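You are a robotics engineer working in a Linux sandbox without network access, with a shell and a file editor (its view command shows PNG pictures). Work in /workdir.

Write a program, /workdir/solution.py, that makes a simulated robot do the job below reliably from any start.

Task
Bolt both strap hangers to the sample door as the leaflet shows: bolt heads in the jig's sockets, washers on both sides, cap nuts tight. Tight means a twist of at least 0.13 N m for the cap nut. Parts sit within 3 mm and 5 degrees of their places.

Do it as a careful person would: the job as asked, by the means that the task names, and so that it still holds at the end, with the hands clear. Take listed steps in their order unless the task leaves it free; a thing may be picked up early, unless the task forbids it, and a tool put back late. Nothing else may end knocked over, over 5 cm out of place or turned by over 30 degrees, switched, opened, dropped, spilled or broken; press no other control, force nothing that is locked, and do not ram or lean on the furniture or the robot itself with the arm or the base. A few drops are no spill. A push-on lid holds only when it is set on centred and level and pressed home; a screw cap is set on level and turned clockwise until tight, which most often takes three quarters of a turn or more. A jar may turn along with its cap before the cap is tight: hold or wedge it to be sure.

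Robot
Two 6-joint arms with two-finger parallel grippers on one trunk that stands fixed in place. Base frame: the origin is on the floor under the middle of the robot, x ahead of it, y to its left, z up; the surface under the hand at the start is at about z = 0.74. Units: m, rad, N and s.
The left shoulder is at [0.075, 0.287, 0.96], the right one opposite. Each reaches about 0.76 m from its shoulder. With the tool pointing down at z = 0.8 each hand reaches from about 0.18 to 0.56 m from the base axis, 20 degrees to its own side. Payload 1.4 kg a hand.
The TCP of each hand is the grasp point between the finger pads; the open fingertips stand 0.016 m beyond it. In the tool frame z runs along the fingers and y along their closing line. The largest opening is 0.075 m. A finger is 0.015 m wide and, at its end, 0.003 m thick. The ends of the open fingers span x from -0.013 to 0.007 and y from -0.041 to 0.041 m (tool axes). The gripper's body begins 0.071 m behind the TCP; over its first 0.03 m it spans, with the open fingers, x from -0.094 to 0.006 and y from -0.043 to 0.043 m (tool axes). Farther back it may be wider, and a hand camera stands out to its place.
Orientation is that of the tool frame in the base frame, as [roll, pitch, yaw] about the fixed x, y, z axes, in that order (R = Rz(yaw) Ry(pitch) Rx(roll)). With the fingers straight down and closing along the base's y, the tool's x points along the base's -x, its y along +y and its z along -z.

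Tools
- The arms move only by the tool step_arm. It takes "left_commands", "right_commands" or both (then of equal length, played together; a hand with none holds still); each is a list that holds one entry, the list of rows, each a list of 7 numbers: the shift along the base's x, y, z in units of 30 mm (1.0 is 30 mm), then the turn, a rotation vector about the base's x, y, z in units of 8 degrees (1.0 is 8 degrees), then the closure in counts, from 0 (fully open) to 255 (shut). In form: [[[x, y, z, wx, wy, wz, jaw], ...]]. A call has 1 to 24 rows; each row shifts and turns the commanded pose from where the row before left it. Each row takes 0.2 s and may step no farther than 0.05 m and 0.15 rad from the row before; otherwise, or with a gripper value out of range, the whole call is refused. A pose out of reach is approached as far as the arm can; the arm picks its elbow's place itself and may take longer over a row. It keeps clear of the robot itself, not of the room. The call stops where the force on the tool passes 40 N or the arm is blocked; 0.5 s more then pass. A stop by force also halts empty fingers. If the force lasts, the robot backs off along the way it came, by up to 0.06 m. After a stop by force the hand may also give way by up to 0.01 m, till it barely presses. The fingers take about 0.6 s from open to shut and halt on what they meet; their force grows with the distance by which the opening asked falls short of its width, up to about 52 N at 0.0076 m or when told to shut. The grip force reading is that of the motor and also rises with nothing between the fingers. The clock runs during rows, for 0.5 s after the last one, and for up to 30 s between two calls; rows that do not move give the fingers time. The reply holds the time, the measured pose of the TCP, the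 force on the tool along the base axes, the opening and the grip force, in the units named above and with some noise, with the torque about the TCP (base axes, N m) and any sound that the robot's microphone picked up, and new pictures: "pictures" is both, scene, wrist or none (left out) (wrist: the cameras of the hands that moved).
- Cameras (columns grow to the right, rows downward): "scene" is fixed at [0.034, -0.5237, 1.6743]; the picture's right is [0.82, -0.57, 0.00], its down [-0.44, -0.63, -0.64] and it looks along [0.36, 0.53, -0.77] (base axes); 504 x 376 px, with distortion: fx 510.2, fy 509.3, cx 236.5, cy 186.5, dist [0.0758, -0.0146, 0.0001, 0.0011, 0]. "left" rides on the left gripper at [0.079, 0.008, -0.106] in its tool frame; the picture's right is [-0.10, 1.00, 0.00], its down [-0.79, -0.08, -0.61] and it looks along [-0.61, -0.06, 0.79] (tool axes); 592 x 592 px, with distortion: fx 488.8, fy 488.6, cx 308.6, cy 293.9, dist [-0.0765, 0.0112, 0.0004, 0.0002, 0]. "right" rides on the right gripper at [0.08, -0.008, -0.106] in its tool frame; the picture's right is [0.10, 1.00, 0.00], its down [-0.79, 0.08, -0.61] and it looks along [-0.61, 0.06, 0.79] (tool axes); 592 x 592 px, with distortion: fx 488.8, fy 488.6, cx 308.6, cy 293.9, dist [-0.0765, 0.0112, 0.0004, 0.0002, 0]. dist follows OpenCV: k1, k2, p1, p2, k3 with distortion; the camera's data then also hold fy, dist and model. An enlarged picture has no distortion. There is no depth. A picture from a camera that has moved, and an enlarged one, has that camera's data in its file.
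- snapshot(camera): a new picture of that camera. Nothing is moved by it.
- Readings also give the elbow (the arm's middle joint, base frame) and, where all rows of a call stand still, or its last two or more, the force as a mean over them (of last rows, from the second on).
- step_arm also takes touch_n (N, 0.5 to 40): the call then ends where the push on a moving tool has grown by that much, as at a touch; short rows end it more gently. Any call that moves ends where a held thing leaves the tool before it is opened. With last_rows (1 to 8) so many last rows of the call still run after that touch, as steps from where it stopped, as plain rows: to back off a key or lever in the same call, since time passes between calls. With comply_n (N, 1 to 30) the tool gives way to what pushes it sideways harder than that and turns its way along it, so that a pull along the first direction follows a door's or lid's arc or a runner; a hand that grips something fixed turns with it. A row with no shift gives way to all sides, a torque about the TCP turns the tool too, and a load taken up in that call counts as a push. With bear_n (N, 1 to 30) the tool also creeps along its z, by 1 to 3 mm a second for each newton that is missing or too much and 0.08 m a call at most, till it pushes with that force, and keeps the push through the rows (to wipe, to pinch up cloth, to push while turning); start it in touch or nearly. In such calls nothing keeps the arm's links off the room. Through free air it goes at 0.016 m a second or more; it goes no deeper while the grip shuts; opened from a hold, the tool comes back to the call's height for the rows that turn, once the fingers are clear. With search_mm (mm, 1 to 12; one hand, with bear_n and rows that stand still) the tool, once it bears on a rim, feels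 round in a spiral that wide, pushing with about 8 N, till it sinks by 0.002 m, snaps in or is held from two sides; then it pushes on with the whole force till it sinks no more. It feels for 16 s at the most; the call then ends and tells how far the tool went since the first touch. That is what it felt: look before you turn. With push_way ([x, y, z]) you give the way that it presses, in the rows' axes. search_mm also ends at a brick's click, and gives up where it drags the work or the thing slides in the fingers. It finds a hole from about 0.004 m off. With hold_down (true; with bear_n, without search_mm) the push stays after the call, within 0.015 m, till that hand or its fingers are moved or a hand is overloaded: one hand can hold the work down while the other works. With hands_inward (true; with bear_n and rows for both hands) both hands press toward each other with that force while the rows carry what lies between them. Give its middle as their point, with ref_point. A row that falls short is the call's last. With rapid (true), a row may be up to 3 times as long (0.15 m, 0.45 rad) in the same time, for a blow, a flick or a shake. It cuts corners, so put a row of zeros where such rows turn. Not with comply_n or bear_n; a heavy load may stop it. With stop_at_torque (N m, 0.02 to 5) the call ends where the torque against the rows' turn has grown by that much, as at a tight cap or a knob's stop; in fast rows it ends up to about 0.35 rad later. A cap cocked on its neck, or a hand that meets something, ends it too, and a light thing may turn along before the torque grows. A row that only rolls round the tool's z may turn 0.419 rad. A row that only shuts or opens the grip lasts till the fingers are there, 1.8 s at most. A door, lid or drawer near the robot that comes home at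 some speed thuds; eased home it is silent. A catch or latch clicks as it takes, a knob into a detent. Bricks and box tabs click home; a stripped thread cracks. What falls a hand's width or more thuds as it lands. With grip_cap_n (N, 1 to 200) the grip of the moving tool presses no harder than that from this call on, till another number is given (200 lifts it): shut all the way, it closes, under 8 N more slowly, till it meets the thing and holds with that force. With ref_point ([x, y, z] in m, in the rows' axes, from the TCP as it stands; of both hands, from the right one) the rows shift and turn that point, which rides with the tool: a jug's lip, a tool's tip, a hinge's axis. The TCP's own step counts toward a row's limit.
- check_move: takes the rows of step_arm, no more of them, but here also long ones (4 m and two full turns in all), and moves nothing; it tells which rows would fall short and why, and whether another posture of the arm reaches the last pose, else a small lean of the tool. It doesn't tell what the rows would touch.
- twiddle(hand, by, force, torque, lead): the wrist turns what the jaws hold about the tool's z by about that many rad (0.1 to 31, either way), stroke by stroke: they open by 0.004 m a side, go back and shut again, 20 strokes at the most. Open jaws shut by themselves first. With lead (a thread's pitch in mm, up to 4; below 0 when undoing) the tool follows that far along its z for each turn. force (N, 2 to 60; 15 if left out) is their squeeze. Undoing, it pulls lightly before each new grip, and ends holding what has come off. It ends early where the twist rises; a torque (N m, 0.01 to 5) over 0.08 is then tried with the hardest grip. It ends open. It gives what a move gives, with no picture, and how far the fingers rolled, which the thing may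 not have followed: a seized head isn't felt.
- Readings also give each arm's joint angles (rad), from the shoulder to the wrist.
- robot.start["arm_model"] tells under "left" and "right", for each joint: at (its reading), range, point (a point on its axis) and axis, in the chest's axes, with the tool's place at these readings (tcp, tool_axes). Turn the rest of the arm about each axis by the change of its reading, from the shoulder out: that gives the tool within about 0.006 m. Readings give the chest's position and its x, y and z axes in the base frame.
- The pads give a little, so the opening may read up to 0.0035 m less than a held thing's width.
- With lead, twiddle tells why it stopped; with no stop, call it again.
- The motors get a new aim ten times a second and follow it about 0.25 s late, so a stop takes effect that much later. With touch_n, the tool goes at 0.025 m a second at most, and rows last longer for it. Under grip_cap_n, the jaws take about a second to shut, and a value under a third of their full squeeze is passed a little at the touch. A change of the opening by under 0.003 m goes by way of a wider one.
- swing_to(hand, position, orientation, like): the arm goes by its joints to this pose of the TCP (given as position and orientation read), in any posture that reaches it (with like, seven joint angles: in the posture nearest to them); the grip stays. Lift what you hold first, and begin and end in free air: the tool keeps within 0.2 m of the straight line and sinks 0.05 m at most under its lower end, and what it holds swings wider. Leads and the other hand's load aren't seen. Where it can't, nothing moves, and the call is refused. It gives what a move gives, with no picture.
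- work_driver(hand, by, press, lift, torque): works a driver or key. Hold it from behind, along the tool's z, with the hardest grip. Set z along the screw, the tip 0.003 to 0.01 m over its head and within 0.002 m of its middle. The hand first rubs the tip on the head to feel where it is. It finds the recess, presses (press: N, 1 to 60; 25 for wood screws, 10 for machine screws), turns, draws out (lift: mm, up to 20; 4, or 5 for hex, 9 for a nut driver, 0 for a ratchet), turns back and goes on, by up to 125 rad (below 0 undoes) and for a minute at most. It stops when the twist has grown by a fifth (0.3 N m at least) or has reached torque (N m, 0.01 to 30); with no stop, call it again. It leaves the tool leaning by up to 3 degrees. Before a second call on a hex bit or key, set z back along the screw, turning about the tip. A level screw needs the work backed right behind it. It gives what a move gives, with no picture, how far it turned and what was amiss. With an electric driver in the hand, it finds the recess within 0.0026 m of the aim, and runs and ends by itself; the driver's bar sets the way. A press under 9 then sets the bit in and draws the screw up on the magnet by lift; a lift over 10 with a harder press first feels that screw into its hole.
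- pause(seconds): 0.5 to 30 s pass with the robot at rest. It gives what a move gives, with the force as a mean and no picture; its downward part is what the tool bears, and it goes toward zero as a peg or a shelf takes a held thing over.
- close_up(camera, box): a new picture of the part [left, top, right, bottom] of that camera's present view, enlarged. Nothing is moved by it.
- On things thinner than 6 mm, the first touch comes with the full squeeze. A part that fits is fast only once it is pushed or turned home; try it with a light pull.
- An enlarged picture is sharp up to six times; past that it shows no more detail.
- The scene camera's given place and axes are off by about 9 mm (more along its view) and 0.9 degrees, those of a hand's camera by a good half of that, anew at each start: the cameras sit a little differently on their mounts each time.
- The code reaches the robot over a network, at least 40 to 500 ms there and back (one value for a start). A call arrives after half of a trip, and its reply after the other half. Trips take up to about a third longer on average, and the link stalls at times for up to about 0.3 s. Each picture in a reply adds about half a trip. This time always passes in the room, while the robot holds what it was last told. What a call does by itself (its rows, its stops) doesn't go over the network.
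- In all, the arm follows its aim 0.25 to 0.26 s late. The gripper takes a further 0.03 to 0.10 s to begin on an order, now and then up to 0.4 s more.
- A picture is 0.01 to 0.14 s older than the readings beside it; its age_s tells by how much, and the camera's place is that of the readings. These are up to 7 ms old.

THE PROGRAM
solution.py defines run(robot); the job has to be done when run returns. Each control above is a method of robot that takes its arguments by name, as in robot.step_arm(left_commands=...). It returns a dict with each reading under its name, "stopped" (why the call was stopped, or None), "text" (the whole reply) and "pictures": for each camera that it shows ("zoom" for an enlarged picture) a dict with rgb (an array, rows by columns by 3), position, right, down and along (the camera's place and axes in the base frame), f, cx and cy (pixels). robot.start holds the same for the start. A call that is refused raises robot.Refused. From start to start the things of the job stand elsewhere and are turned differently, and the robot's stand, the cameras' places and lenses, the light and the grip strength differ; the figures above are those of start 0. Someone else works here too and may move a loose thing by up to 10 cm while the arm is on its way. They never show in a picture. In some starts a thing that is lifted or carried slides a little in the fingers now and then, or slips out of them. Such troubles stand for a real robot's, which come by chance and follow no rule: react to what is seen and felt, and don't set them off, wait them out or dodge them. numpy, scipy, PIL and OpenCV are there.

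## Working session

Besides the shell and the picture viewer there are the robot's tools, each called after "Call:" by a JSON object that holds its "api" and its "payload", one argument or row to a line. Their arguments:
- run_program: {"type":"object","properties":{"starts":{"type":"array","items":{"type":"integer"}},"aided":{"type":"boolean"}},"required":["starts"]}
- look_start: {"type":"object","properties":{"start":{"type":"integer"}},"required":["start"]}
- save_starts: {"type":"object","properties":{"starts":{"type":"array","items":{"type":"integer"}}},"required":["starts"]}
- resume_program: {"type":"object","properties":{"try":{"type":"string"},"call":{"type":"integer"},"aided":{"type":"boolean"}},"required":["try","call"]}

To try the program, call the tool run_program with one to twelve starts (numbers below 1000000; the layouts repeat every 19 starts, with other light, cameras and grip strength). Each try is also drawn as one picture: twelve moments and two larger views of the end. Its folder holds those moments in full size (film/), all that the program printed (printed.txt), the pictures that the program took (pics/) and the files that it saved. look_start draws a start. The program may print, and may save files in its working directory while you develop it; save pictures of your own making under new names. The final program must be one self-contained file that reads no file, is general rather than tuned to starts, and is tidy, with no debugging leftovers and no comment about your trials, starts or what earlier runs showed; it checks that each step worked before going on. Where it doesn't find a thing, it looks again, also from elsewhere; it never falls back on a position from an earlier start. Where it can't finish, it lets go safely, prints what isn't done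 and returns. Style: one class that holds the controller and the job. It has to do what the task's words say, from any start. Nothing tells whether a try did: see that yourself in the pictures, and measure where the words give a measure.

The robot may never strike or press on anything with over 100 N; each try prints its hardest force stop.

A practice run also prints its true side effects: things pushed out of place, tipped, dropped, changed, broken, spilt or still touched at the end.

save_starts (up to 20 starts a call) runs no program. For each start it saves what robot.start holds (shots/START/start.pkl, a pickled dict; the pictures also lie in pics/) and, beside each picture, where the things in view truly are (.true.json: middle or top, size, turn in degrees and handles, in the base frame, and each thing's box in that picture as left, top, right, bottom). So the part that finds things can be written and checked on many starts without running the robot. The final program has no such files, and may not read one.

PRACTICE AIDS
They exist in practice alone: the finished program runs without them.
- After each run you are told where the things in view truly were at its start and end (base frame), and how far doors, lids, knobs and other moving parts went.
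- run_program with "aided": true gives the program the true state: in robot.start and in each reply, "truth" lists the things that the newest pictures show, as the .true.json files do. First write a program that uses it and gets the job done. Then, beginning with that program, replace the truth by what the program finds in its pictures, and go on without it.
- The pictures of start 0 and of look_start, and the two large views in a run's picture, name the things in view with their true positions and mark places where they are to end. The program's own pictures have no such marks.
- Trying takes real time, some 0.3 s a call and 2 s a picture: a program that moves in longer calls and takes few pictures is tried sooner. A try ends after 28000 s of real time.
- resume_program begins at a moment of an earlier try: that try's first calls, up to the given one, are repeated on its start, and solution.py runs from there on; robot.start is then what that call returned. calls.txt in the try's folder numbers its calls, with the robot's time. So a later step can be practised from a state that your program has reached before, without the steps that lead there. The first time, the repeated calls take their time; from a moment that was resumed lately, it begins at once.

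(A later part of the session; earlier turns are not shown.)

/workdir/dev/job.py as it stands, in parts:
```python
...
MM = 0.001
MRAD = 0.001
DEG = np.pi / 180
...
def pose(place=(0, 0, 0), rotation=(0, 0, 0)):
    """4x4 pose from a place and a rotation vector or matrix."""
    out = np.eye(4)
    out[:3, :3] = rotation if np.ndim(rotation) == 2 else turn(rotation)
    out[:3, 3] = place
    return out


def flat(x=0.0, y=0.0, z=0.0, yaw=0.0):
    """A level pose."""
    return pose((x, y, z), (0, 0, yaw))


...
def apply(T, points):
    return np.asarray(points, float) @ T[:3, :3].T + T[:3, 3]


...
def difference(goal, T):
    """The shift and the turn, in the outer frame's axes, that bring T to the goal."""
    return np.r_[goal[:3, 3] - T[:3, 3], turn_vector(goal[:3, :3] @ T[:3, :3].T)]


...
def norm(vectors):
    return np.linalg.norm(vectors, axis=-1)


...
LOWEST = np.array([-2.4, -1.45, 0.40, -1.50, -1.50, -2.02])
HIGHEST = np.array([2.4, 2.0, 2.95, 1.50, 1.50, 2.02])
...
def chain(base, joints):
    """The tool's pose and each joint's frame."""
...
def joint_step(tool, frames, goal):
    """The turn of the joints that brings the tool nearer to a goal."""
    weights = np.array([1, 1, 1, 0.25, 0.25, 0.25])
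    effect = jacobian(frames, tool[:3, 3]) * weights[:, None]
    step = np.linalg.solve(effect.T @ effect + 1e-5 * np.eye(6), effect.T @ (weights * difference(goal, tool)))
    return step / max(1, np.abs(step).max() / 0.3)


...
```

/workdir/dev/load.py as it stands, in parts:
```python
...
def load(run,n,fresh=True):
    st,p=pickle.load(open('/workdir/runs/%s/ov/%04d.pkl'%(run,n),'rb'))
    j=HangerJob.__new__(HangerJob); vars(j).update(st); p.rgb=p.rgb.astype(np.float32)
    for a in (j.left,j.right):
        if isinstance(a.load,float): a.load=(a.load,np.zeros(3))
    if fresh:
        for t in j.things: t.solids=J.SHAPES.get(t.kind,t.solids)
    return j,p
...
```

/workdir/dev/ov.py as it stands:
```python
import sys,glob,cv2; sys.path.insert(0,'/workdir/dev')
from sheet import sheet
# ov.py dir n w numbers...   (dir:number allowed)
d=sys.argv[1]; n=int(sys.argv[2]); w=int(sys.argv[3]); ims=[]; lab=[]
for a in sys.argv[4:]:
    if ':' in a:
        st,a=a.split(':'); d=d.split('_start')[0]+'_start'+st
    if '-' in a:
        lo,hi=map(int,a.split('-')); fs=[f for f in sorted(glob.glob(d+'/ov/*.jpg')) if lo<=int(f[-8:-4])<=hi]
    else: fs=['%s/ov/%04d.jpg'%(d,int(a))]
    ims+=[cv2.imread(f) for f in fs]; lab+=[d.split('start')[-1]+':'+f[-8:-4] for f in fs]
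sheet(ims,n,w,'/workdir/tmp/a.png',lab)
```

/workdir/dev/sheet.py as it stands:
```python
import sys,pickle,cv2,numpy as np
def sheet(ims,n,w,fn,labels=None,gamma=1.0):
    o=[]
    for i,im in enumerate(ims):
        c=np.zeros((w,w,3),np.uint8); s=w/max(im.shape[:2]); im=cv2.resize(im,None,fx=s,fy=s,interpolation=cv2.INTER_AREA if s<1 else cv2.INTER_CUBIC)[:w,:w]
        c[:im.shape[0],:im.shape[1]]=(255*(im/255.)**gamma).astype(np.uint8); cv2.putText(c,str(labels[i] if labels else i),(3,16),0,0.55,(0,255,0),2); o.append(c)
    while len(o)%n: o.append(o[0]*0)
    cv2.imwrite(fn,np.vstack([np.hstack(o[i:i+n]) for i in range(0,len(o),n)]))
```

```bash
cd /workdir && awk '$1>=527' runs/016_start21/log.txt | cut -c1-220 | head -50;  awk '$1>=420 && $1<456' runs/016_start25/log.txt | cut -c1-170; python dev/ov.py runs/016_start25 4 480 424-432 21:531 21:533 21:539 21:541 21:542 21:543 21:545
```

```text
527 765s RESULT hanger True [ 0.24  0.67  0.23  0.05 -0.12  0.15]
527 765s   pic 527 right f489 finger:0.61 table:0.85 hanger:0.70[0.6,0.4,0.2]
528 765s   pic 528 left f981 finger:0.75 table:0.72 hanger:0.67[-0.4,-0.,-0.2]
529 771s   move right 19 miss mrad [ 9.09  3.16  5.37 -6.14  5.91  7.95] mm [ 0.38  1.42 -2.01]
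531 779s   move left 33 miss mrad [ -0.45  15.91 -16.35   2.42   2.23   1.59] mm [ 0.82 -0.45 -4.43]
532 779s   pic 532 left f489 finger:0.83 table:0.00(no) hanger:0.80[-0.6,0.3,-0.3]
533 781s   move left 4 miss mrad [ -1.09   9.06 -14.39  13.45  -1.82  -3.37] mm [ 0.62 -0.35 -2.93]
534 781s   pic 534 left f489 finger:0.60 table:0.00(no) hanger:0.75[-0.5,-0.5,-0.8]
535 784s   pulse [  3.3   0.    0.  -12.   12.2   4.3] -> [  1.6   0.2  -7.9 -16.8  11.4   2.8]
536 785s   pulse [ 3.3  0.   0.  18.5  5.8  8.5] -> [ 2.9 -0.7 -2.3 21.4  6.4  8.1]
536 785s  trim 2 [-0.8  0.3  2.8  0.4 -0.5 -0.1] -> [-1.8  0.2 -1.   0.2 -0.1  0.7]
537 787s   move left 6 miss mrad [  0.68   5.83 -26.77  12.49   1.43  -3.42] mm [2.21 0.84 5.44]
538 787s   pic 538 left f489 finger:0.77 table:0.00(no) hanger:0.24(no)
539 790s   pulse [-3.3  0.   0.  22.1 -3.5  9.9] -> [ -6.3   9.9 -59.3  61.3  -6.    9. ]
540 791s   pulse [ 3.7 11.3  0.  15.1  7.   8.1] -> [-1.4 26.5 -8.8  3.8  1.7  3.5]
541 793s   pulse [  7.2   0.    0.  -16.4  17.1  -5.7] -> [  3.6   2.6 -42.3  11.8   7.3  -7.3]
541 793s  trim 3 [-1.6 -2.4 -5.4  0.1  0.6  0.1] -> [ -6.    2.4 -11.   -0.1   0.3   0.6]
542 796s   set_jaws [ -0.   17.7 -95.8 -67.5  -0.1   0.3] gap 0.0 grip 37.5
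543 796s   pic 543 left f489 finger:0.78 table:0.00(no)
544 798s   move left 7 miss mrad [   2.4   145.48 -478.84  120.62   -0.5     2.78] mm [ 9.57  4.41 93.7 ]
545 798s   pic 545 left f489 finger:0.79 table:0.00(no)
547 798s SETBACK the left arm was stopped: stopped in row 24 (left hand): the arm was blocked; the commanded pose is now the measured one
548 807s   move left 6 miss mrad [   0.46  175.76 -432.24  205.18    0.39    0.33] mm [-4.62 -1.17 27.84]
549 807s swing left [ -3.09  -1.2   20.27  11.9  -35.97  -1.01] None
550 810s   move right 4 miss mrad [ 5.23  2.31  4.28 -6.94  0.2  10.36] mm [ 0.89  1.47 -1.66]
551 810s swing right [ 0.17  0.69 -2.29  0.74  2.68 -7.08] None
553 813s   move left 31 miss mrad [  184.95   778.66  -557.17 -2008.19   494.35 -1588.58] mm [268.17  48.11  82.47]
554 813s   pic 554 left f489 finger:0.62 table:0.00(no)
556 813s FAILED Traceback (most recent call last):
  File "solution.py", line 1090, in persist
    return action()
  File "<string>", line 29, in <lambda>
  File "solution.py", line 1355, in fit_hanger
    self.fetch(hanger, flat(0.54, 0.29, TABLE_Z, 75 * DEG) @ ON_WHEEL)
    ~~~~~~~~~~^^^^^^^^^^^^^^^^^^^^^^^^^^^^^^^^^^^^^^^^^^^^^^^^^^^^^^^^
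  File "solution.py", line 1393, in fetch
    self.travel(arm, raised(pinch(T), 25 * MM), 0.81)
    ~~~~~~~~~~~^^^^^^^^^^^^^^^^^^^^^^^^^^^^^^^^^^^^^^
  File "solution.py", line 1024, in travel
    self.move(arm, *[raised(T, height - T[2, 3]) for T in (start, goal) if T[2, 3] < height - 5 * MM], goal,
    ~~~~~~~~~^^^^^^^^^^^^^^^^^^^^^^^^^^^^^^^^^^^^^^^^^^^^^^^^^^^^^^^^^^^^^^^^^^^^^^^^^^^^^^^^^^^^^^^^^^^^^^^
              pace=0.5 if arm.load[0] else 1)
              ^^^^^^^^^^^^^^^^^^^^^^^^^^^^^^^
  File "solution.py", line 942, in move
    return self.follow(arm, poses[1:], **options)
           ~~~~~~~~~~~^^^^^^^^^^^^^^^^^^^^^^^^^^^
  File "solution.py", line 933, in follow
    return self.play(arm, aims + [aims[-1], rest], steps=steps, **options)
           ~~~~~~~~~^^^^^^^^^^^^^^^^^^^^^^^^^^^^^^^^^^^^^^^^^^^^^^^^^^^^^^
  File "solution.py", line 1493, in play
420 626s RESULT hanger True [ 0.29  0.38  0.38  0.   -0.18  0.39]
420 626s   pic 420 right f489 finger:0.67 table:0.83 hanger:0.65[0.3,0.5,0.2]
421 626s   pic 421 left f1006 finger:0.83 table:0.82 hanger:0.69[-0.3,-0.2,-0.3]
422 633s   move right 20 miss mrad [ 5.99 -3.    7.02 -0.38 -0.79  9.77] mm [-1.33  2.31 -0.92]
424 641s   move left 33 miss mrad [-1.3   9.3  -7.56 -3.48  1.98  5.9 ] mm [ 0.43 -1.08 -2.56]
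425 641s   pic 425 left f489 finger:0.80 table:0.00(no) hanger:0.83[-0.8,-0.4,-0.3]
426 643s   move left 4 miss mrad [-1.4   0.56 11.91 -5.91 -3.53 -5.53] mm [-1.8  -1.07 -3.96]
427 643s   pic 427 left f489 finger:0.69 table:0.00(no) hanger:0.82[-0.6,-1.2,-1.1]
428 645s   pulse [  0.    0.    0.  -16.4   3.8   0. ] -> [ -0.2   0.5  -0.7 -15.2   2.8   0. ]
428 645s  trim 1 [ 1.9 -0.3  3.6  0.4 -0.4 -0.3] -> [ 0.6 -0.4  0.4  0.1  0.5 -0.3]
429 647s   move left 7 miss mrad [-2.58 -6.3  10.41 -6.53 -7.21 -1.69] mm [ 0.62 -0.67  1.03]
430 647s  trim 0 [-0.3  0.5  0.2 -0.   0.  -0.2] -> [-0.3  0.5  0.2 -0.   0.  -0.2]
430 647s   pic 430 left f489 finger:0.87 table:0.00(no) hanger:0.81[-0.6,1.,,0.2]
431 650s   set_jaws [ -2.6   2.9 -19.9 -15.6   4.1  -0.2] gap 4.8 grip 10.8
432 650s   pic 432 left f489 finger:0.85 table:0.00(no)
433 650s SETBACK the left arm was stopped: stopped in row 7 (left hand): the arm was blocked; the commanded pose is now the measured one
434 654s   move left 6 miss mrad [ -0.92 -14.87  -8.28 -36.7  -11.88   2.7 ] mm [ 5.56  2.79 21.36]
435 654s swing left [  4.04   2.77  15.92  18.96 -41.31   8.9 ] None
436 657s   move right 4 miss mrad [ 3.48  2.2   3.1  -3.48  0.44  3.58] mm [ 0.26  0.86 -1.26]
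437 657s swing right [-0.39  0.14 -1.87  0.79  4.66 -1.96] None
438 663s   move left 21 miss mrad [  0.4  -11.02  34.59 -11.47   0.77  -1.23] mm [-2.   -0.29 -3.32]
439 663s   pic 439 left f489 finger:0.79 table:0.71 hanger:0.79[-5.,,0.,,2.5] hanger:0.79[-20.2,,8.8,14.6] hanger:0.37(no) hanger:0.23(no) hanger:0.80[-23.7,19.4,28.1] ha
441 672s   move left 27 miss mrad [  2.15  -6.27   4.78 -15.84   8.47   7.77] mm [1.07 0.21 5.66]
442 672s   pic 442 left f489 finger:0.88 table:0.00(no) hanger:0.88[-1.9,2.2,-1.4]
443 674s   move left 4 miss mrad [ 0.09 -1.14  7.43  3.26 -2.29  2.77] mm [-1.71  0.17 -3.39]
444 674s   pic 444 left f489 finger:0.72 table:0.00(no) hanger:0.78[-0.6,-0.5,-2.1]
445 676s   pulse [  0.    0.    0.  -15.7   1.7  -4.2] -> [  0.8  -0.2  -0.4 -19.4   3.3  -2.4]
445 676s  trim 1 [ 1.2  0.2  3.9 -0.2 -0.7 -0.3] -> [-0.6  0.1 -1.  -0.2  0.5 -0.2]
446 678s   move left 7 miss mrad [  1.01 -49.13  -6.93 -94.69   4.54  -0.05] mm [21.18  3.85 60.13]
447 678s   pic 447 left f489 finger:0.53 table:0.00(no) hanger:0.21(no)
448 680s   pulse [  0.    0.    0.  -44.3  -5.9  -1.6] -> [ -0.2  -1.2  11.4 -33.9  -4.4  -2.2]
449 682s   pulse [  0.    0.    0.  -30.   -3.8   0. ] -> [ -0.    0.4   9.  -31.4  -4.2   0.7]
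450 684s   pulse [  0.    0.    0.  -18.4   0.    3.1] -> [ -0.6   0.5   0.7 -27.1   1.2   5.8]
450 684s  trim 3 [ 6.4  2.1 10.7  0.3 -0.1  0.3] -> [ 3.   0.4 -0.8 -0.7  3.8 -0. ]
451 686s   set_jaws [ -1.3  -5.8  15.3 -52.6  -0.3   2.4] gap 4.8 grip 10.8
452 686s   pic 452 left f489 finger:0.85 table:0.00(no)
453 686s SETBACK the left arm was stopped: stopped in row 7 (left hand): the arm was blocked; the commanded pose is now the measured one
454 691s   move left 6 miss mrad [ -0.66  -6.26 -13.53 -31.12  -9.62   1.86] mm [ 4.2   1.92 18.31]
455 691s swing left [  2.78   2.39  12.41  11.19 -32.39   7.4 ] None[ WARN:0@0.043] global loadsave.cpp:275 findDecoder imread_('runs/016_start21/ov/0531.jpg'): can't open/read file: check file path/integrity
[ WARN:0@0.043] global loadsave.cpp:275 findDecoder imread_('runs/016_start21/ov/0533.jpg'): can't open/read file: check file path/integrity
[ WARN:0@0.043] global loadsave.cpp:275 findDecoder imread_('runs/016_start21/ov/0539.jpg'): can't open/read file: check file path/integrity
[ WARN:0@0.044] global loadsave.cpp:275 findDecoder imread_('runs/016_start21/ov/0541.jpg'): can't open/read file: check file path/integrity
[ WARN:0@0.044] global loadsave.cpp:275 findDecoder imread_('runs/016_start21/ov/0542.jpg'): can't open/read file: check file path/integrity
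Traceback (most recent call last):
  File "/workdir/dev/ov.py", line 12, in <module>
    sheet(ims,n,w,'/workdir/tmp/a.png',lab)
    ~~~~~^^^^^^^^^^^^^^^^^^^^^^^^^^^^^^^^^^
  File "/workdir/dev/sheet.py", line 5, in sheet
    c=np.zeros((w,w,3),np.uint8); s=w/max(im.shape[:2]); im=cv2.resize(im,None,fx=s,fy=s,interpolation=cv2.INTER_AREA if s<1 else cv2.INTER_CUBIC)[:w,:w]
                                          ^^^^^^^^
AttributeError: 'NoneType' object has no attribute 'shape'
```

```bash
cd /workdir && ls shots/0 shots/0/pics | head -20; cat > dev/f6.py <<'E'
import sys,json,glob,pickle
sys.path.insert(0,'dev')
from job import *
for s in range(19):
    H={}
    for t in (s,s+19):
      for f in glob.glob('shots/%d/pics/*.true.json'%t):
        d=json.load(open(f))
        for o in (d if isinstance(d,list) else d['things']):
            n=o.get('name') or o.get('what') 
            if 'hanger' in n or 'batten' in n: H[tuple(np.round(o['middle'],2))]=(n,o['middle'],[v for k,v in o.items() if 'turn' in k][0],o.get('size'))
    out=[]
    for n,m,a,sz in sorted(H.values(),key=lambda v:(v[0],v[1])):
        if 'batten' in n: out.append('batten %s %s %s'%(m[:2],a,sz if s==0 else '')); continue
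        yaw=(a+90)*DEG; T=flat(m[0],m[1],0,yaw)@flat(-.044)
        r=[norm(apply(T,(x,.016,0))[:2]-(0.06,.3)) for x in (-.045,0,.04,.07)]
        out.append('%s %d r %s'%(m[:2],a,np.round(np.array(r)/MM)))
    print(s,' | '.join(out))
rows=pickle.load(open('tmp/rows.pkl','rb'))
for r in rows:
    if r['run']=='016' and r['kind']=='set_jaws' and r['gap']<.006 and r['load'][0]: print(r['s'],r['call'],r['before'],'aim',r['aims'][-1],r['after'])
E
python dev/f6.py
```

```text
shots/0:
pics
start.pkl

shots/0/pics:
000_left.json
000_left.png
000_left.true.json
000_right.json
000_right.png
000_right.true.json
000_scene.json
000_scene.png
000_scene.true.jsonTraceback (most recent call last):
  File "/workdir/dev/f6.py", line 11, in <module>
    if 'hanger' in n or 'batten' in n: H[tuple(np.round(o['middle'],2))]=(n,o['middle'],[v for k,v in o.items() if 'turn' in k][0],o.get('size'))
                                                                            ~^^^^^^^^^^
KeyError: 'middle'
```

```bash
cd /workdir && python dev/ov.py runs/016_start25 4 480 425 427 430 432 439 447 24:958 24:961 2>&1 | tail -1;  awk '$1>=948 && $1<964' runs/016_start24/log.txt | cut -c1-170
```

```text
AttributeError: 'NoneType' object has no attribute 'shape'
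948 1313s CHECKPOINT door
948 1313s   pic 948 scene f1681 table:0.42 door:0.12(no)
949 1318s   move right 16 miss mrad [-2.53 -0.4   0.48 -0.2  -0.63 -2.53] mm [-0.23 -0.54 -0.03]
951 1325s   move left 25 miss mrad [  0.06   0.93  -4.84 -10.32  -0.39   7.48] mm [1.81 0.69 2.91]
952 1325s   pic 952 left f489 finger:0.81 table:0.75 hanger:0.89[,0.5,0.9,-0.6]
953 1326s   move left 4 miss mrad [2.83 2.71 0.35 9.24 3.48 0.41] mm [-1.61  0.75 -3.5 ]
954 1326s   pic 954 left f489 finger:0.67 table:0.78 hanger:0.77[0.1,0.4,0.4]
955 1329s   pulse [  0.    0.    0.  -16.3   1.9   0. ] -> [ -0.5  -0.    0.1 -17.5   3.1   1.6]
955 1329s  trim 1 [ 1.6 -0.   3.3  0.4 -0.8  0. ] -> [ 0.4 -0.1 -0.3  0.1  0.2  0.2]
956 1331s   move left 7 miss mrad [ 0.82 -2.08 -4.26  4.09 -0.48 -2.92] mm [1.15 0.95 2.1 ]
957 1331s   pic 957 left f489 finger:0.88 table:0.76 hanger:0.80[,0.2,0.5,-0.6]
958 1333s   pulse [ 0.   0.   0.  10.8 12.4  9.1] -> [ 0.4  0.1  0.4 24.5  6.1 11.8]
959 1334s   pulse [  0.    0.    0.  -13.3   9.3  -2.8] -> [  0.6  -0.   -0.9 -19.    6.3  -0.3]
959 1334s  trim 2 [-1.6 -2.5 -2.3  0.1  0.1 -0.5] -> [-0.7 -1.  -1.3 -0.2 -0.1  0.3]
960 1337s   set_jaws [ -1.1  -3.6  -3.2 -25.9   2.3  -2.1] gap 4.9 grip 49.9
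961 1337s   pic 961 left f489 finger:0.80 table:0.83
962 1337s SETBACK the left arm was stopped: stopped in row 7 (left hand): the arm was blocked; the commanded pose is now the measured one
963 1342s   move left 6 miss mrad [ -0.64  -2.51 -35.09 -37.52 -11.25   2.33] mm [10.92  4.48 23.1 ]
```

```bash
cd /workdir && head -c 500 shots/0/pics/000_scene.true.json; python dev/ov.py runs/016_start25 4 480 425 427 430 432 439 447 24:957 24:961 2>&1 | tail -1; grep -E "^ *(43[0-6]|96[0-3])\b" runs/016_start25/calls.txt | cut -c1-400 | head
```

```text
{"time_s": 0.0, "things": [{"name": "sample door", "centre": [0.398, 0.349, 0.77], "size": [0.26, 0.2, 0.06], "yaw": -89.0, "tilt": 0, "foot_top_z": [0.74, 0.8], "box": [104, 112, 228, 192]}, {"name": "strap hanger", "centre": [0.697, 0.378, 0.756], "size": [0.056, 0.188, 0.033], "yaw": 1.0, "tilt": 0, "foot_top_z": [0.74, 0.773], "box": [232, 65, 282, 105]}, {"name": "strap hanger", "centre": [0.782, 0.379, 0.756], "size": [0.056, 0.188, 0.033], "yaw": 1.0, "tilt": 0, "foot_top_z": [0.74, 0.773430 646.9 s snapshot
431 649.6 s step_arm
432 649.8 s snapshot
433 652.6 s step_arm
434 654.5 s step_arm
435 655.3 s swing_to
436 656.8 s step_arm
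```

View /workdir/tmp/a.png

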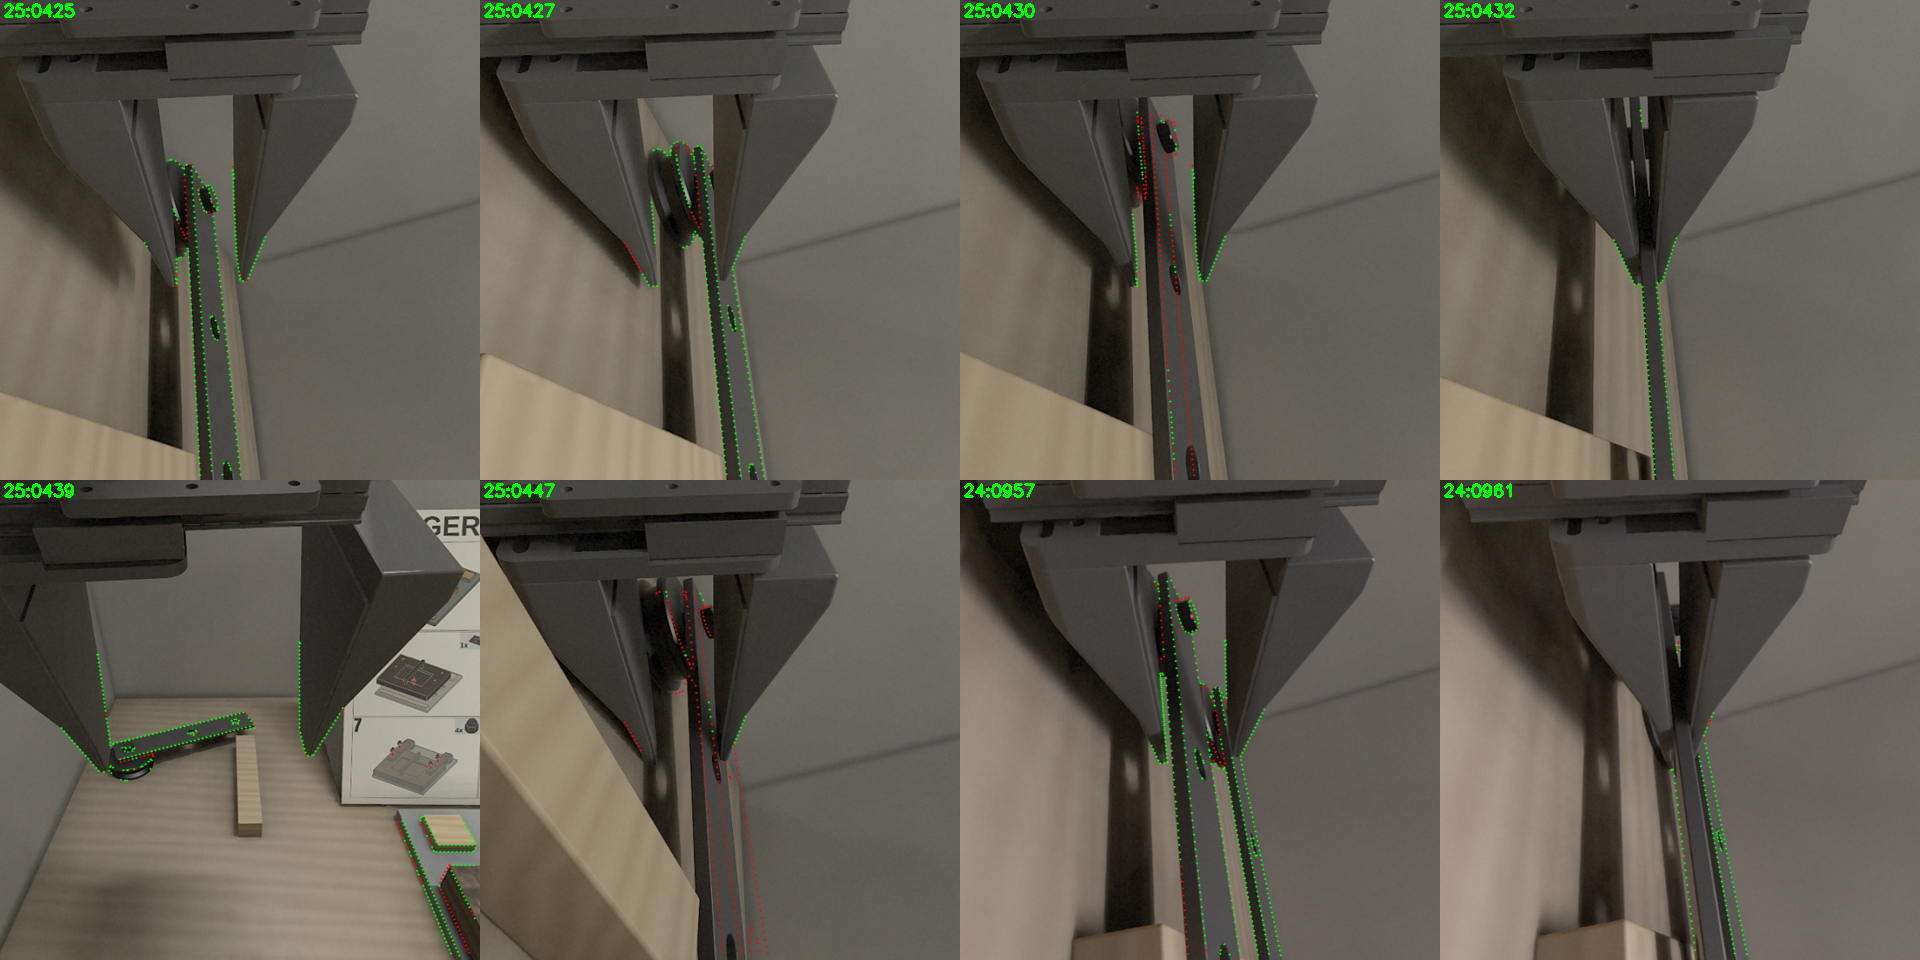

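```bash
cd /workdir && sed -i "s/o\['middle'\]/o['centre']/g; s/\[v for k,v in o.items() if 'turn' in k\]\[0\]/o['yaw']/" dev/f6.py && cat >> dev/f6.py <<'E'
L=[]
for r in rows:
    base=flat(0.06,0.3*(1 if r['arm']=='left' else -1),0.96)
    d=difference(chain(base,r['aims'][-1])[0],chain(base,r['after'])[0])
    L.append((norm(d[:3])/MM,norm(d[3:])/MRAD,r['run'],r['s'],r['call'],r['kind'],((r['aims'][-1]-r['after'])/MRAD).round(),r['force']))
for l in sorted(L,key=lambda l:-l[0])[:12]: print('%.0f %.0f'%l[:2],*l[2:])
print()
for l in sorted(L,key=lambda l:-abs(l[6]).max())[:8]: print('%.0f %.0f'%l[:2],*l[2:])
E
python dev/f6.py
```

```text
0 [0.697, 0.378] 1 r [623. 623. 625. 629.] | [0.782, 0.379] 1 r [708. 708. 710. 713.]
1 [0.68, 0.39] -4 r [598. 603. 610. 617.] | [0.764, 0.384] -4 r [682. 686. 693. 699.]
2 [0.711, 0.419] 3 r [640. 642. 645. 650.] | [0.795, 0.424] 3 r [724. 726. 729. 733.]
3 [0.675, 0.391] 7 r [610. 606. 606. 607.] | [0.759, 0.401] 7 r [694. 691. 690. 691.]
4 [0.702, 0.385] 12 r [645. 637. 632. 630.] | [0.785, 0.403] 12 r [728. 721. 717. 715.]
5 [0.709, 0.389] -3 r [628. 632. 639. 645.] | [0.794, 0.386] -3 r [713. 717. 723. 728.]
6 [0.707, 0.423] 1 r [633. 637. 642. 648.] | [0.792, 0.424] 1 r [718. 721. 726. 731.]
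7 [0.683, 0.392] 4 r [613. 612. 614. 616.] | [0.768, 0.399] 4 r [698. 697. 699. 701.]
8 [0.704, 0.403] -4 r [622. 628. 636. 643.] | [0.788, 0.397] -4 r [706. 711. 718. 725.]
9 [0.706, 0.4] 0 r [630. 632. 637. 642.] | [0.791, 0.401] 0 r [715. 717. 722. 726.]
10 [0.713, 0.398] 11 r [654. 648. 645. 644.] | [0.796, 0.414] 11 r [738. 732. 729. 728.]
11 [0.695, 0.414] -16 r [596. 612. 629. 643.] | [0.777, 0.39] -16 r [677. 691. 706. 719.]
12 [0.728, 0.39] 23 r [688. 672. 660. 652.] | [0.806, 0.423] 23 r [767. 752. 742. 735.]
13 [0.706, 0.406] -11 r [614. 625. 638. 649.] | [0.789, 0.39] -11 r [696. 707. 718. 728.]
14 [0.72, 0.388] 22 r [679. 663. 651. 644.] | [0.799, 0.42] 22 r [758. 744. 734. 728.]
15 [0.683, 0.39] 13 r [627. 619. 614. 612.] | [0.765, 0.409] 13 r [710. 702. 698. 696.]
16 [0.666, 0.387] 0 r [590. 592. 596. 601.] | [0.751, 0.387] 0 r [675. 676. 680. 684.]
17 [0.698, 0.393] 15 r [646. 636. 629. 626.] | [0.78, 0.415] 15 r [728. 719. 714. 711.]
18 [0.673, 0.383] 2 r [600. 600. 602. 606.] | [0.758, 0.387] 2 r [685. 685. 687. 690.]
1 354 [ 0.31  1.19  1.58 -0.83  0.36 -1.42] aim [ 0.31  1.15  1.55 -0.96  0.37 -1.43] [ 0.31  1.19  1.57 -0.87  0.37 -1.42]
20 408 [ 0.3   1.19  1.59 -0.84  0.36 -1.43] aim [ 0.3   1.14  1.57 -0.97  0.37 -1.43] [ 0.31  1.18  1.59 -0.89  0.36 -1.43]
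20 479 [-1.03  1.12  0.96 -0.16  0.81 -2.02] aim [-1.03  1.07  0.93 -0.26  0.83 -2.03] [-1.02  1.12  0.96 -0.18  0.83 -2.02]
20 509 [ 0.31  1.    2.18 -1.2   0.54 -1.34] aim [ 0.31  0.97  2.16 -1.31  0.56 -1.34] [ 0.31  1.    2.17 -1.29  0.55 -1.34]
20 538 [ 0.31  1.    2.17 -1.18  0.54 -1.34] aim [ 0.31  0.96  2.15 -1.29  0.56 -1.34] [ 0.31  0.99  2.16 -1.28  0.55 -1.34]
21 433 [ 0.28  1.26  1.4  -0.74  0.19 -1.46] aim [ 0.28  1.22  1.37 -0.87  0.2  -1.47] [ 0.28  1.26  1.39 -0.76  0.19 -1.47]
21 542 [ 0.25  1.7   0.38 -0.17  0.17 -1.48] aim [ 0.25  1.65  0.35 -0.3   0.17 -1.48] [ 0.25  1.72  0.28 -0.24  0.17 -1.48]
22 376 [ 0.25  1.14  1.71 -0.94  0.12 -1.54] aim [ 0.25  1.1   1.68 -1.06  0.13 -1.54] [ 0.25  1.14  1.7  -0.97  0.12 -1.54]
22 553 [ 0.23  1.36  1.14 -0.57  0.1  -1.54] aim [ 0.23  1.31  1.1  -0.7   0.11 -1.54] [ 0.23  1.36  1.13 -0.61  0.11 -1.54]
22 582 [ 0.04  1.42  0.98 -0.46 -0.55 -1.82] aim [ 0.04  1.37  0.95 -0.57 -0.57 -1.82] [ 0.04  1.4   0.97 -0.56 -0.56 -1.82]
22 631 [ 0.13  1.06  1.58  0.13  1.23 -0.3 ] aim [ 0.13  1.03  1.56  0.11  1.33 -0.31] [ 0.13  1.05  1.57  0.13  1.31 -0.31]
23 897 [ 0.2   1.19  1.6  -0.9   0.   -1.54] aim [ 0.2   1.14  1.57 -1.03  0.   -1.54] [ 0.2   1.18  1.59 -0.92  0.   -1.54]
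23 1089 [ 0.2   1.44  0.96 -0.52  0.01 -1.54] aim [ 0.2   1.4   0.93 -0.65  0.01 -1.54] [ 0.2   1.44  0.96 -0.55  0.01 -1.54]
23 1107 [ 0.07  1.51  0.78 -0.34 -0.51 -1.75] aim [ 0.07  1.46  0.75 -0.45 -0.52 -1.75] [ 0.07  1.51  0.78 -0.38 -0.51 -1.74]
23 1137 [ 0.03  1.67  0.42 -0.11 -0.72 -1.92] aim [ 0.03  1.62  0.39 -0.22 -0.75 -1.92] [ 0.03  1.65  0.4  -0.2  -0.74 -1.92]
24 960 [ 0.29  1.23  1.47 -0.81  0.32 -1.49] aim [ 0.29  1.18  1.44 -0.94  0.33 -1.49] [ 0.29  1.22  1.47 -0.84  0.32 -1.49]
24 1034 [ 0.01  1.24  1.4  -0.73 -0.52 -1.88] aim [ 0.01  1.19  1.37 -0.85 -0.54 -1.88] [ 0.01  1.23  1.4  -0.74 -0.53 -1.88]
25 331 [ 0.34  1.26  1.4  -0.73  0.32 -1.49] aim [ 0.34  1.21  1.37 -0.86  0.33 -1.5 ] [ 0.34  1.25  1.39 -0.76  0.33 -1.49]
25 431 [ 0.29  1.66  0.49 -0.23  0.28 -1.51] aim [ 0.29  1.61  0.45 -0.35  0.29 -1.51] [ 0.29  1.66  0.47 -0.24  0.28 -1.51]
25 451 [ 0.18  1.73  0.41 -0.3  -0.19 -1.67] aim [ 0.18  1.68  0.38 -0.43 -0.19 -1.68] [ 0.18  1.72  0.43 -0.35 -0.19 -1.67]
25 480 [ 0.12  1.67  0.44 -0.25 -0.44 -1.81] aim [ 0.12  1.62  0.41 -0.38 -0.45 -1.81] [ 0.12  1.66  0.39 -0.35 -0.45 -1.81]
284 2016 016 21 553 follow [-185. -781.  555. 2007. -494. 1589.] [-1.7, -1.6, -3.6]
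270 780 016 1 399 follow [ -8. 787.  -0.  -8.  -7.   2.] [1.3, 0.6, 2.9]
87 221 015 12 141 follow [   0.  -52.  -25. -142.   -6.   -6.] [8.0, 1.6, -6.4]
80 213 015 1 453 follow [   1.  -50.  -37. -127.   11.   -4.] [3.9, 1.0, -6.6]
79 176 016 25 451 set_jaws [  1. -46. -50. -80.  -4.  -4.] [10.5, 2.4, -8.8]
77 224 016 20 381 pulse [  -0.  -45.  -61. -116.   -3.   -7.] [-3.5, 1.5, -7.7]
77 210 015 12 85 follow [  -0.  -46.  -25. -138.   -6.   -4.] [1.7, -0.4, -5.8]
76 169 015 12 139 set_jaws [ -0. -46. -42. -79.  -2.  -4.] [11.5, 1.9, -9.1]
75 208 016 23 899 follow [  -1.  -50.  -27. -131.    2.   -3.] [2.3, 0.4, -5.8]
74 223 016 24 911 pulse [  -2.  -23.  -72. -126.   -8.  -11.] [-9.6, 4.0, -8.6]
74 209 016 21 435 follow [  -1.  -54.  -14. -142.    6.   -3.] [2.6, 0.1, -5.3]
73 235 016 24 912 pulse [  -4.  -27.  -50. -155.  -12.  -13.] [-7.7, 4.0, -9.0]

284 2016 016 21 553 follow [-185. -781.  555. 2007. -494. 1589.] [-1.7, -1.6, -3.6]
270 780 016 1 399 follow [ -8. 787.  -0.  -8.  -7.   2.] [1.3, 0.6, 2.9]
9 8 016 21 544 follow [  -2. -198.  444. -252.    3.   -2.] [10.6, 2.6, 2.5]
24 42 016 21 548 follow [  -0. -179.  430. -209.   -1.   -1.] [6.0, 2.2, 2.0]
71 239 016 24 914 pulse [   3.  -22.  -49. -164.    1.  -14.] [-7.6, 4.4, -9.1]
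73 235 016 24 912 pulse [  -4.  -27.  -50. -155.  -12.  -13.] [-7.7, 4.0, -9.0]
68 226 016 24 921 pulse [   6.   -4.  -71. -148.    1.  -11.] [-10.3, 6.3, -9.3]
87 221 015 12 141 follow [   0.  -52.  -25. -142.   -6.   -6.] [8.0, 1.6, -6.4]
```

```bash
cd /workdir && awk '$1>=386' runs/016_start1/log.txt | cut -c1-200 | head -22; cat > dev/f7.py <<'E'
import sys
sys.path.insert(0,'dev')
from job import *
base=flat(.06,.3,.96)
def ik(goal):
    q=np.array([.2,1.3,1.2,-.7,.1,-1.5])
    for _ in range(60): q=np.clip(q+joint_step(*chain(base,q),goal),np.r_[LOWEST[:2],.25,LOWEST[3:]],HIGHEST)
    return q,norm(difference(goal,chain(base,q)[0]))/MM
R=np.array([[-1, 0, 0], [0, 0, -1], [0, -1, 0.0]])
for s,m,a in ((12,(.806,.423),23),(2,(.795,.424),3),(14,(.799,.42),22),(11,(.777,.39),-16)):
    T=flat(m[0],m[1],.762,(a+90)*DEG)@flat(-.044)
    for x in (40,60):
      for yaw in (-10,0,10,20,30):
        p=apply(T,(x*MM,.006,.0022)); b=np.arctan2(p[1]-.3,p[0]-.06)
        goal=flat(*p,b+(90+yaw)*DEG)@pose(rotation=(20*DEG,0,0))@pose((0,.016,0),R)
        q,e=ik(goal); print(s,x,yaw,'rel to strap %.0f'%(b/DEG+yaw-a),q,'%.1f'%e)
E
python dev/f7.py
```

```text
386 599s   move left 5 miss mrad [ 1.81  0.41  5.64 -6.26  1.58  2.14] mm [-0.2   0.82 -1.39]
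387 599s RESULT hanger False [-0.   -0.    0.04  0.    0.01 -0.  ]
387 599s PICK right hanger [286.3   -5.64 762.  ] [55, 39]
387 599s   pic 387 left f489 finger:0.85 table:0.69 hanger:0.37(no)
388 605s   move left 22 miss mrad [ 1.72 -4.1  10.33 -4.74  0.09 -4.84] mm [-1.63 -0.19 -1.52]
389 609s   move right 18 miss mrad [ 1.21  0.62  9.29 -1.11  2.74  8.26] mm [-2.42 -2.51 -2.92]
390 609s SETBACK a hanger is not where it was
390 609s   pic 390 right f489 finger:0.84 table:0.61 hanger:0.33(no)
391 612s   move left 4 miss mrad [-1.76 -0.03  7.38 -4.64 -0.54 -1.78] mm [-0.66 -0.54 -1.73]
392 612s swing left [-1.16 -0.65 -2.19 -0.69  5.47  0.02] None
393 614s   move right 5 miss mrad [ 0.98 -5.05 -2.78 -9.03  1.26 -1.22] mm [1.89 2.7  4.02]
394 614s swing right [ 1.09  1.56  2.43  7.44 -7.93  1.04] None
395 618s   move right 12 miss mrad [ 3.43  1.21  4.25 -8.63 -0.47  4.93] mm [-0.02  1.64 -1.37]
396 618s   pic 396 right f489 finger:0.89 table:0.81 hanger:0.58[,0.7,-5.7,9.4] hanger:0.24(no) hanger:0.33(no) hanger:0.10(no) hanger:0.09(no) hanger:0.41(no) hanger:0.01(no) hanger:0.61[-3.5,3.5,1.1
397 624s   move right 13 miss mrad [ 2.26 -8.63  8.7  -2.1   0.23 -1.35] mm [-1.61  0.77 -0.12]
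399 631s   move left 32 miss mrad [   8.2  -787.92    1.25    6.25    6.27   -2.52] mm [ 100.12 -139.07  208.81]
400 631s   pic 400 left f489 finger:0.87 table:0.57 hanger:0.72[,0.8,-0.7,0.8]
401 631s FAILED Traceback (most recent call last):
  File "solution.py", line 1560, in run
    space['scenario'](job, start)
    ~~~~~~~~~~~~~~~~~^^^^^^^^^^^^
  File "<string>", line 28, in scenario
12 40 -10 rel to strap -24 [ 0.28  1.79  0.25 -0.07  0.28 -1.47] 34.0
12 40 0 rel to strap -14 [ 0.23  1.57  0.68 -0.33  0.07 -1.54] 0.0
12 40 10 rel to strap -4 [ 0.18  1.52  0.78 -0.38 -0.14 -1.62] 0.0
12 40 20 rel to strap 6 [ 0.13  1.53  0.77 -0.35 -0.36 -1.71] 0.0
12 40 30 rel to strap 16 [ 0.07  1.58  0.64 -0.24 -0.56 -1.8 ] 0.0
12 60 -10 rel to strap -23 [ 0.31  1.66  0.49 -0.21  0.28 -1.47] 0.0
12 60 0 rel to strap -13 [ 0.26  1.54  0.75 -0.37  0.07 -1.54] 0.0
12 60 10 rel to strap -3 [ 0.21  1.5   0.84 -0.42 -0.14 -1.62] 0.0
12 60 20 rel to strap 7 [ 0.15  1.5   0.84 -0.39 -0.36 -1.71] 0.0
12 60 30 rel to strap 17 [ 0.1   1.54  0.72 -0.28 -0.56 -1.8 ] 0.0
2 40 -10 rel to strap -4 [ 0.29  1.58  0.66 -0.31  0.28 -1.47] 0.0
2 40 0 rel to strap 6 [ 0.24  1.49  0.86 -0.43  0.07 -1.54] 0.0
2 40 10 rel to strap 16 [ 0.19  1.46  0.93 -0.47 -0.14 -1.62] 0.0
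2 40 20 rel to strap 26 [ 0.13  1.46  0.93 -0.44 -0.36 -1.71] 0.0
2 40 30 rel to strap 36 [ 0.08  1.49  0.83 -0.34 -0.57 -1.8 ] 0.0
2 60 -10 rel to strap -2 [ 0.31  1.6   0.61 -0.28  0.28 -1.47] 0.0
2 60 0 rel to strap 8 [ 0.27  1.51  0.83 -0.41  0.07 -1.54] 0.0
2 60 10 rel to strap 18 [ 0.21  1.47  0.91 -0.45 -0.14 -1.62] 0.0
2 60 20 rel to strap 28 [ 0.16  1.47  0.9  -0.42 -0.36 -1.71] 0.0
2 60 30 rel to strap 38 [ 0.11  1.51  0.8  -0.32 -0.57 -1.8 ] 0.0
14 40 -10 rel to strap -23 [ 0.28  1.62  0.56 -0.25  0.28 -1.47] 0.0
14 40 0 rel to strap -13 [ 0.23  1.52  0.8  -0.39  0.07 -1.54] 0.0
14 40 10 rel to strap -3 [ 0.18  1.48  0.88 -0.44 -0.14 -1.62] 0.0
14 40 20 rel to strap 7 [ 0.12  1.48  0.87 -0.41 -0.36 -1.71] 0.0
14 40 30 rel to strap 17 [ 0.07  1.52  0.77 -0.3  -0.57 -1.8 ] 0.0
14 60 -10 rel to strap -22 [ 0.31  1.58  0.65 -0.3   0.28 -1.47] 0.0
14 60 0 rel to strap -12 [ 0.26  1.49  0.85 -0.42  0.07 -1.54] 0.0
14 60 10 rel to strap -2 [ 0.2   1.46  0.93 -0.46 -0.14 -1.62] 0.0
14 60 20 rel to strap 8 [ 0.15  1.46  0.92 -0.44 -0.36 -1.71] 0.0
14 60 30 rel to strap 18 [ 0.1   1.5   0.82 -0.33 -0.57 -1.8 ] 0.0
11 40 -10 rel to strap 13 [ 0.25  1.44  0.97 -0.47  0.29 -1.46] 0.0
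11 40 0 rel to strap 23 [ 0.2   1.38  1.1  -0.56  0.08 -1.54] 0.0
11 40 10 rel to strap 33 [ 0.15  1.36  1.16 -0.59 -0.14 -1.62] 0.0
11 40 20 rel to strap 43 [ 0.09  1.36  1.15 -0.57 -0.36 -1.71] 0.0
11 40 30 rel to strap 53 [ 0.04  1.38  1.08 -0.47 -0.57 -1.81] 0.0
11 60 -10 rel to strap 15 [ 0.28  1.48  0.88 -0.42  0.28 -1.46] 0.0
11 60 0 rel to strap 25 [ 0.23  1.42  1.03 -0.52  0.07 -1.54] 0.0
11 60 10 rel to strap 35 [ 0.17  1.39  1.09 -0.55 -0.14 -1.62] 0.0
11 60 20 rel to strap 45 [ 0.12  1.39  1.08 -0.53 -0.36 -1.71] 0.0
11 60 30 rel to strap 55 [ 0.06  1.42  1.01 -0.43 -0.57 -1.81] 0.0
```

```bash
cd /workdir && cat > dev/f8.py <<'E'
import sys,pickle
sys.path.insert(0,'dev')
from job import *
np.set_printoptions(precision=3)
rows=[r for r in pickle.load(open('tmp/rows.pkl','rb')) if r['arm']=='left']
base=flat(.06,.3,.96)
for a,b in zip(rows,rows[1:]):
    if a['kind']=='set_jaws' and .003<a['gap']<.006 and a['load'][0]:
        stopped=b['call']-a['call']>2
        q=b['before'] if stopped else b['after']
        d0=difference(chain(base,a['aims'][-1])[0],chain(base,a['after'])[0])
        rise=(chain(base,q)[0][2,3]-chain(base,a['after'])[0][2,3])/MM
        print(a['run'],a['s'],a['call'],'STOP' if stopped else 'ok  ','err before %.0f'%(norm(d0[:3])/MM),'rise %.0f'%rise,'dq',((q-a['after'])/MRAD).round(),'t1',a['t1'][1:4],'' if stopped else 'err after %.0f'%(norm(difference(chain(base,b['aims'][-1])[0],chain(base,b['after'])[0])[:3])/MM), '' if stopped else 'lead err %.0f'%(norm(difference(chain(base,b['aims'][-2])[0],chain(base,b['after'])[0])[:3])/MM), '' if stopped else ((b['aims'][-2]-b['after'])/MRAD).round())
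E
python dev/f8.py; sed -n 958,966p runs/016_start24/calls.txt; sed -n 895,901p runs/016_start23/calls.txt
```

```text
015 1 344 ok   err before 54 rise 37 dq [   0. -119.   47.   84.   -2.    1.] t1 [3.174 1.904 1.142] err after 66 lead err 68 [ -3. -78.  -3. -89.  10.  -7.]
015 1 451 ok   err before 65 rise 36 dq [  -1. -116.   75.   49.   -1.   -1.] t1 [3.609 2.252 1.17 ] err after 80 lead err 84 [  0. -85. -16. -81.  10.  -5.]
015 12 83 ok   err before 61 rise 38 dq [  -0. -118.   56.   72.   -1.   -2.] t1 [3.378 2.066 1.189] err after 77 lead err 78 [  0. -79.  -6. -91.  -6.  -3.]
015 12 139 ok   err before 76 rise 39 dq [  -0. -168.  182.   -6.    1.    0.] t1 [3.821 2.456 1.207] err after 87 lead err 92 [  1. -89.  -4. -94.  -6.  -6.]
016 1 354 ok   err before 53 rise 37 dq [   0. -116.   45.   78.   -0.    1.] t1 [3.191 1.917 1.156] err after 66 lead err 68 [ -2. -82.  -0. -85.   7.  -3.]
016 20 408 ok   err before 51 rise 36 dq [  -1. -123.   57.   81.   -0.    1.] t1 [3.191 1.92  1.171] err after 68 lead err 69 [ -1. -74. -13. -88.   9.  -3.]
016 21 433 ok   err before 61 rise 37 dq [   1. -109.   40.   76.    2.   -1.] t1 [3.384 2.077 1.196] err after 74 lead err 76 [ -1. -87.   5. -95.   6.  -3.]
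016 22 376 ok   err before 55 rise 38 dq [   0. -125.   46.   88.    0.   -1.] t1 [3.144 1.899 1.224] err after 69 lead err 69 [ -1. -75.  -3. -94.   1.  -2.]
016 22 553 STOP err before 65 rise 11 dq [  -0. -102.   68.  135.   -2.    0.] t1 [3.585 2.244 1.222]   
016 23 897 ok   err before 62 rise 37 dq [  -0. -117.   52.   69.   -0.   -0.] t1 [3.249 1.979 1.231] err after 75 lead err 75 [ -1. -81.  -8. -83.   1.  -3.]
016 23 1089 STOP err before 72 rise 9 dq [  -1. -110.   98.  109.    0.    0.] t1 [3.693 2.332 1.242]   
016 23 1107 STOP err before 66 rise 16 dq [  -1. -114.   93.  105.    5.   -1.] t1 [3.65  2.279 1.114]   
016 24 960 STOP err before 58 rise 18 dq [   1. -110.   63.  128.   -1.    1.] t1 [3.314 2.024 1.186]   
016 24 1034 STOP err before 63 rise 11 dq [  -1. -104.   66.  129.    9.    1.] t1 [3.293 1.997 1.102]   
016 25 331 ok   err before 58 rise 37 dq [  -0. -113.   49.   75.    2.    0.] t1 [3.355 2.05  1.172] err after 72 lead err 74 [ -2. -83.  -2. -91.   5.  -4.]
016 25 431 STOP err before 70 rise 17 dq [   0. -148.  173.   53.   -5.    2.] t1 [3.796 2.43  1.185]   
016 25 451 STOP err before 79 rise 17 dq [   0. -190.  253.   15.    0.    2.] t1 [3.853 2.496 1.261]   
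958 1332.8 s step_arm
959 1334.4 s step_arm
960 1336.8 s step_arm
961 1336.9 s snapshot
962 1339.7 s step_arm
963 1341.6 s step_arm
964 1342.4 s swing_to
965 1343.8 s step_arm
966 1344.7 s swing_to
895 1236.1 s step_arm
896 1236.4 s snapshot
897 1239.2 s step_arm
898 1239.4 s snapshot
899 1241.7 s step_arm
900 1241.8 s snapshot
901 1246.3 s step_arm
```

```bash
cd /workdir && grep -rhi -E "short|reach|clear of" runs/00*/printed.txt runs/0*/log*.txt 2>/dev/null | cut -c1-300 | sort | uniq -c | sort -rn | head -12; head -c 1500 runs/001_start0/printed.txt
```

```text
      1 right hand would fall short: row 3, 4, 5, 6, 7, 8, 9, 10 (row 3: the arm is stretched; short by 0.011 m and 0.0 rad; no clear posture reaches the last pose from here)head: cannot open 'runs/001_start0/printed.txt' for reading: No such file or directory
```

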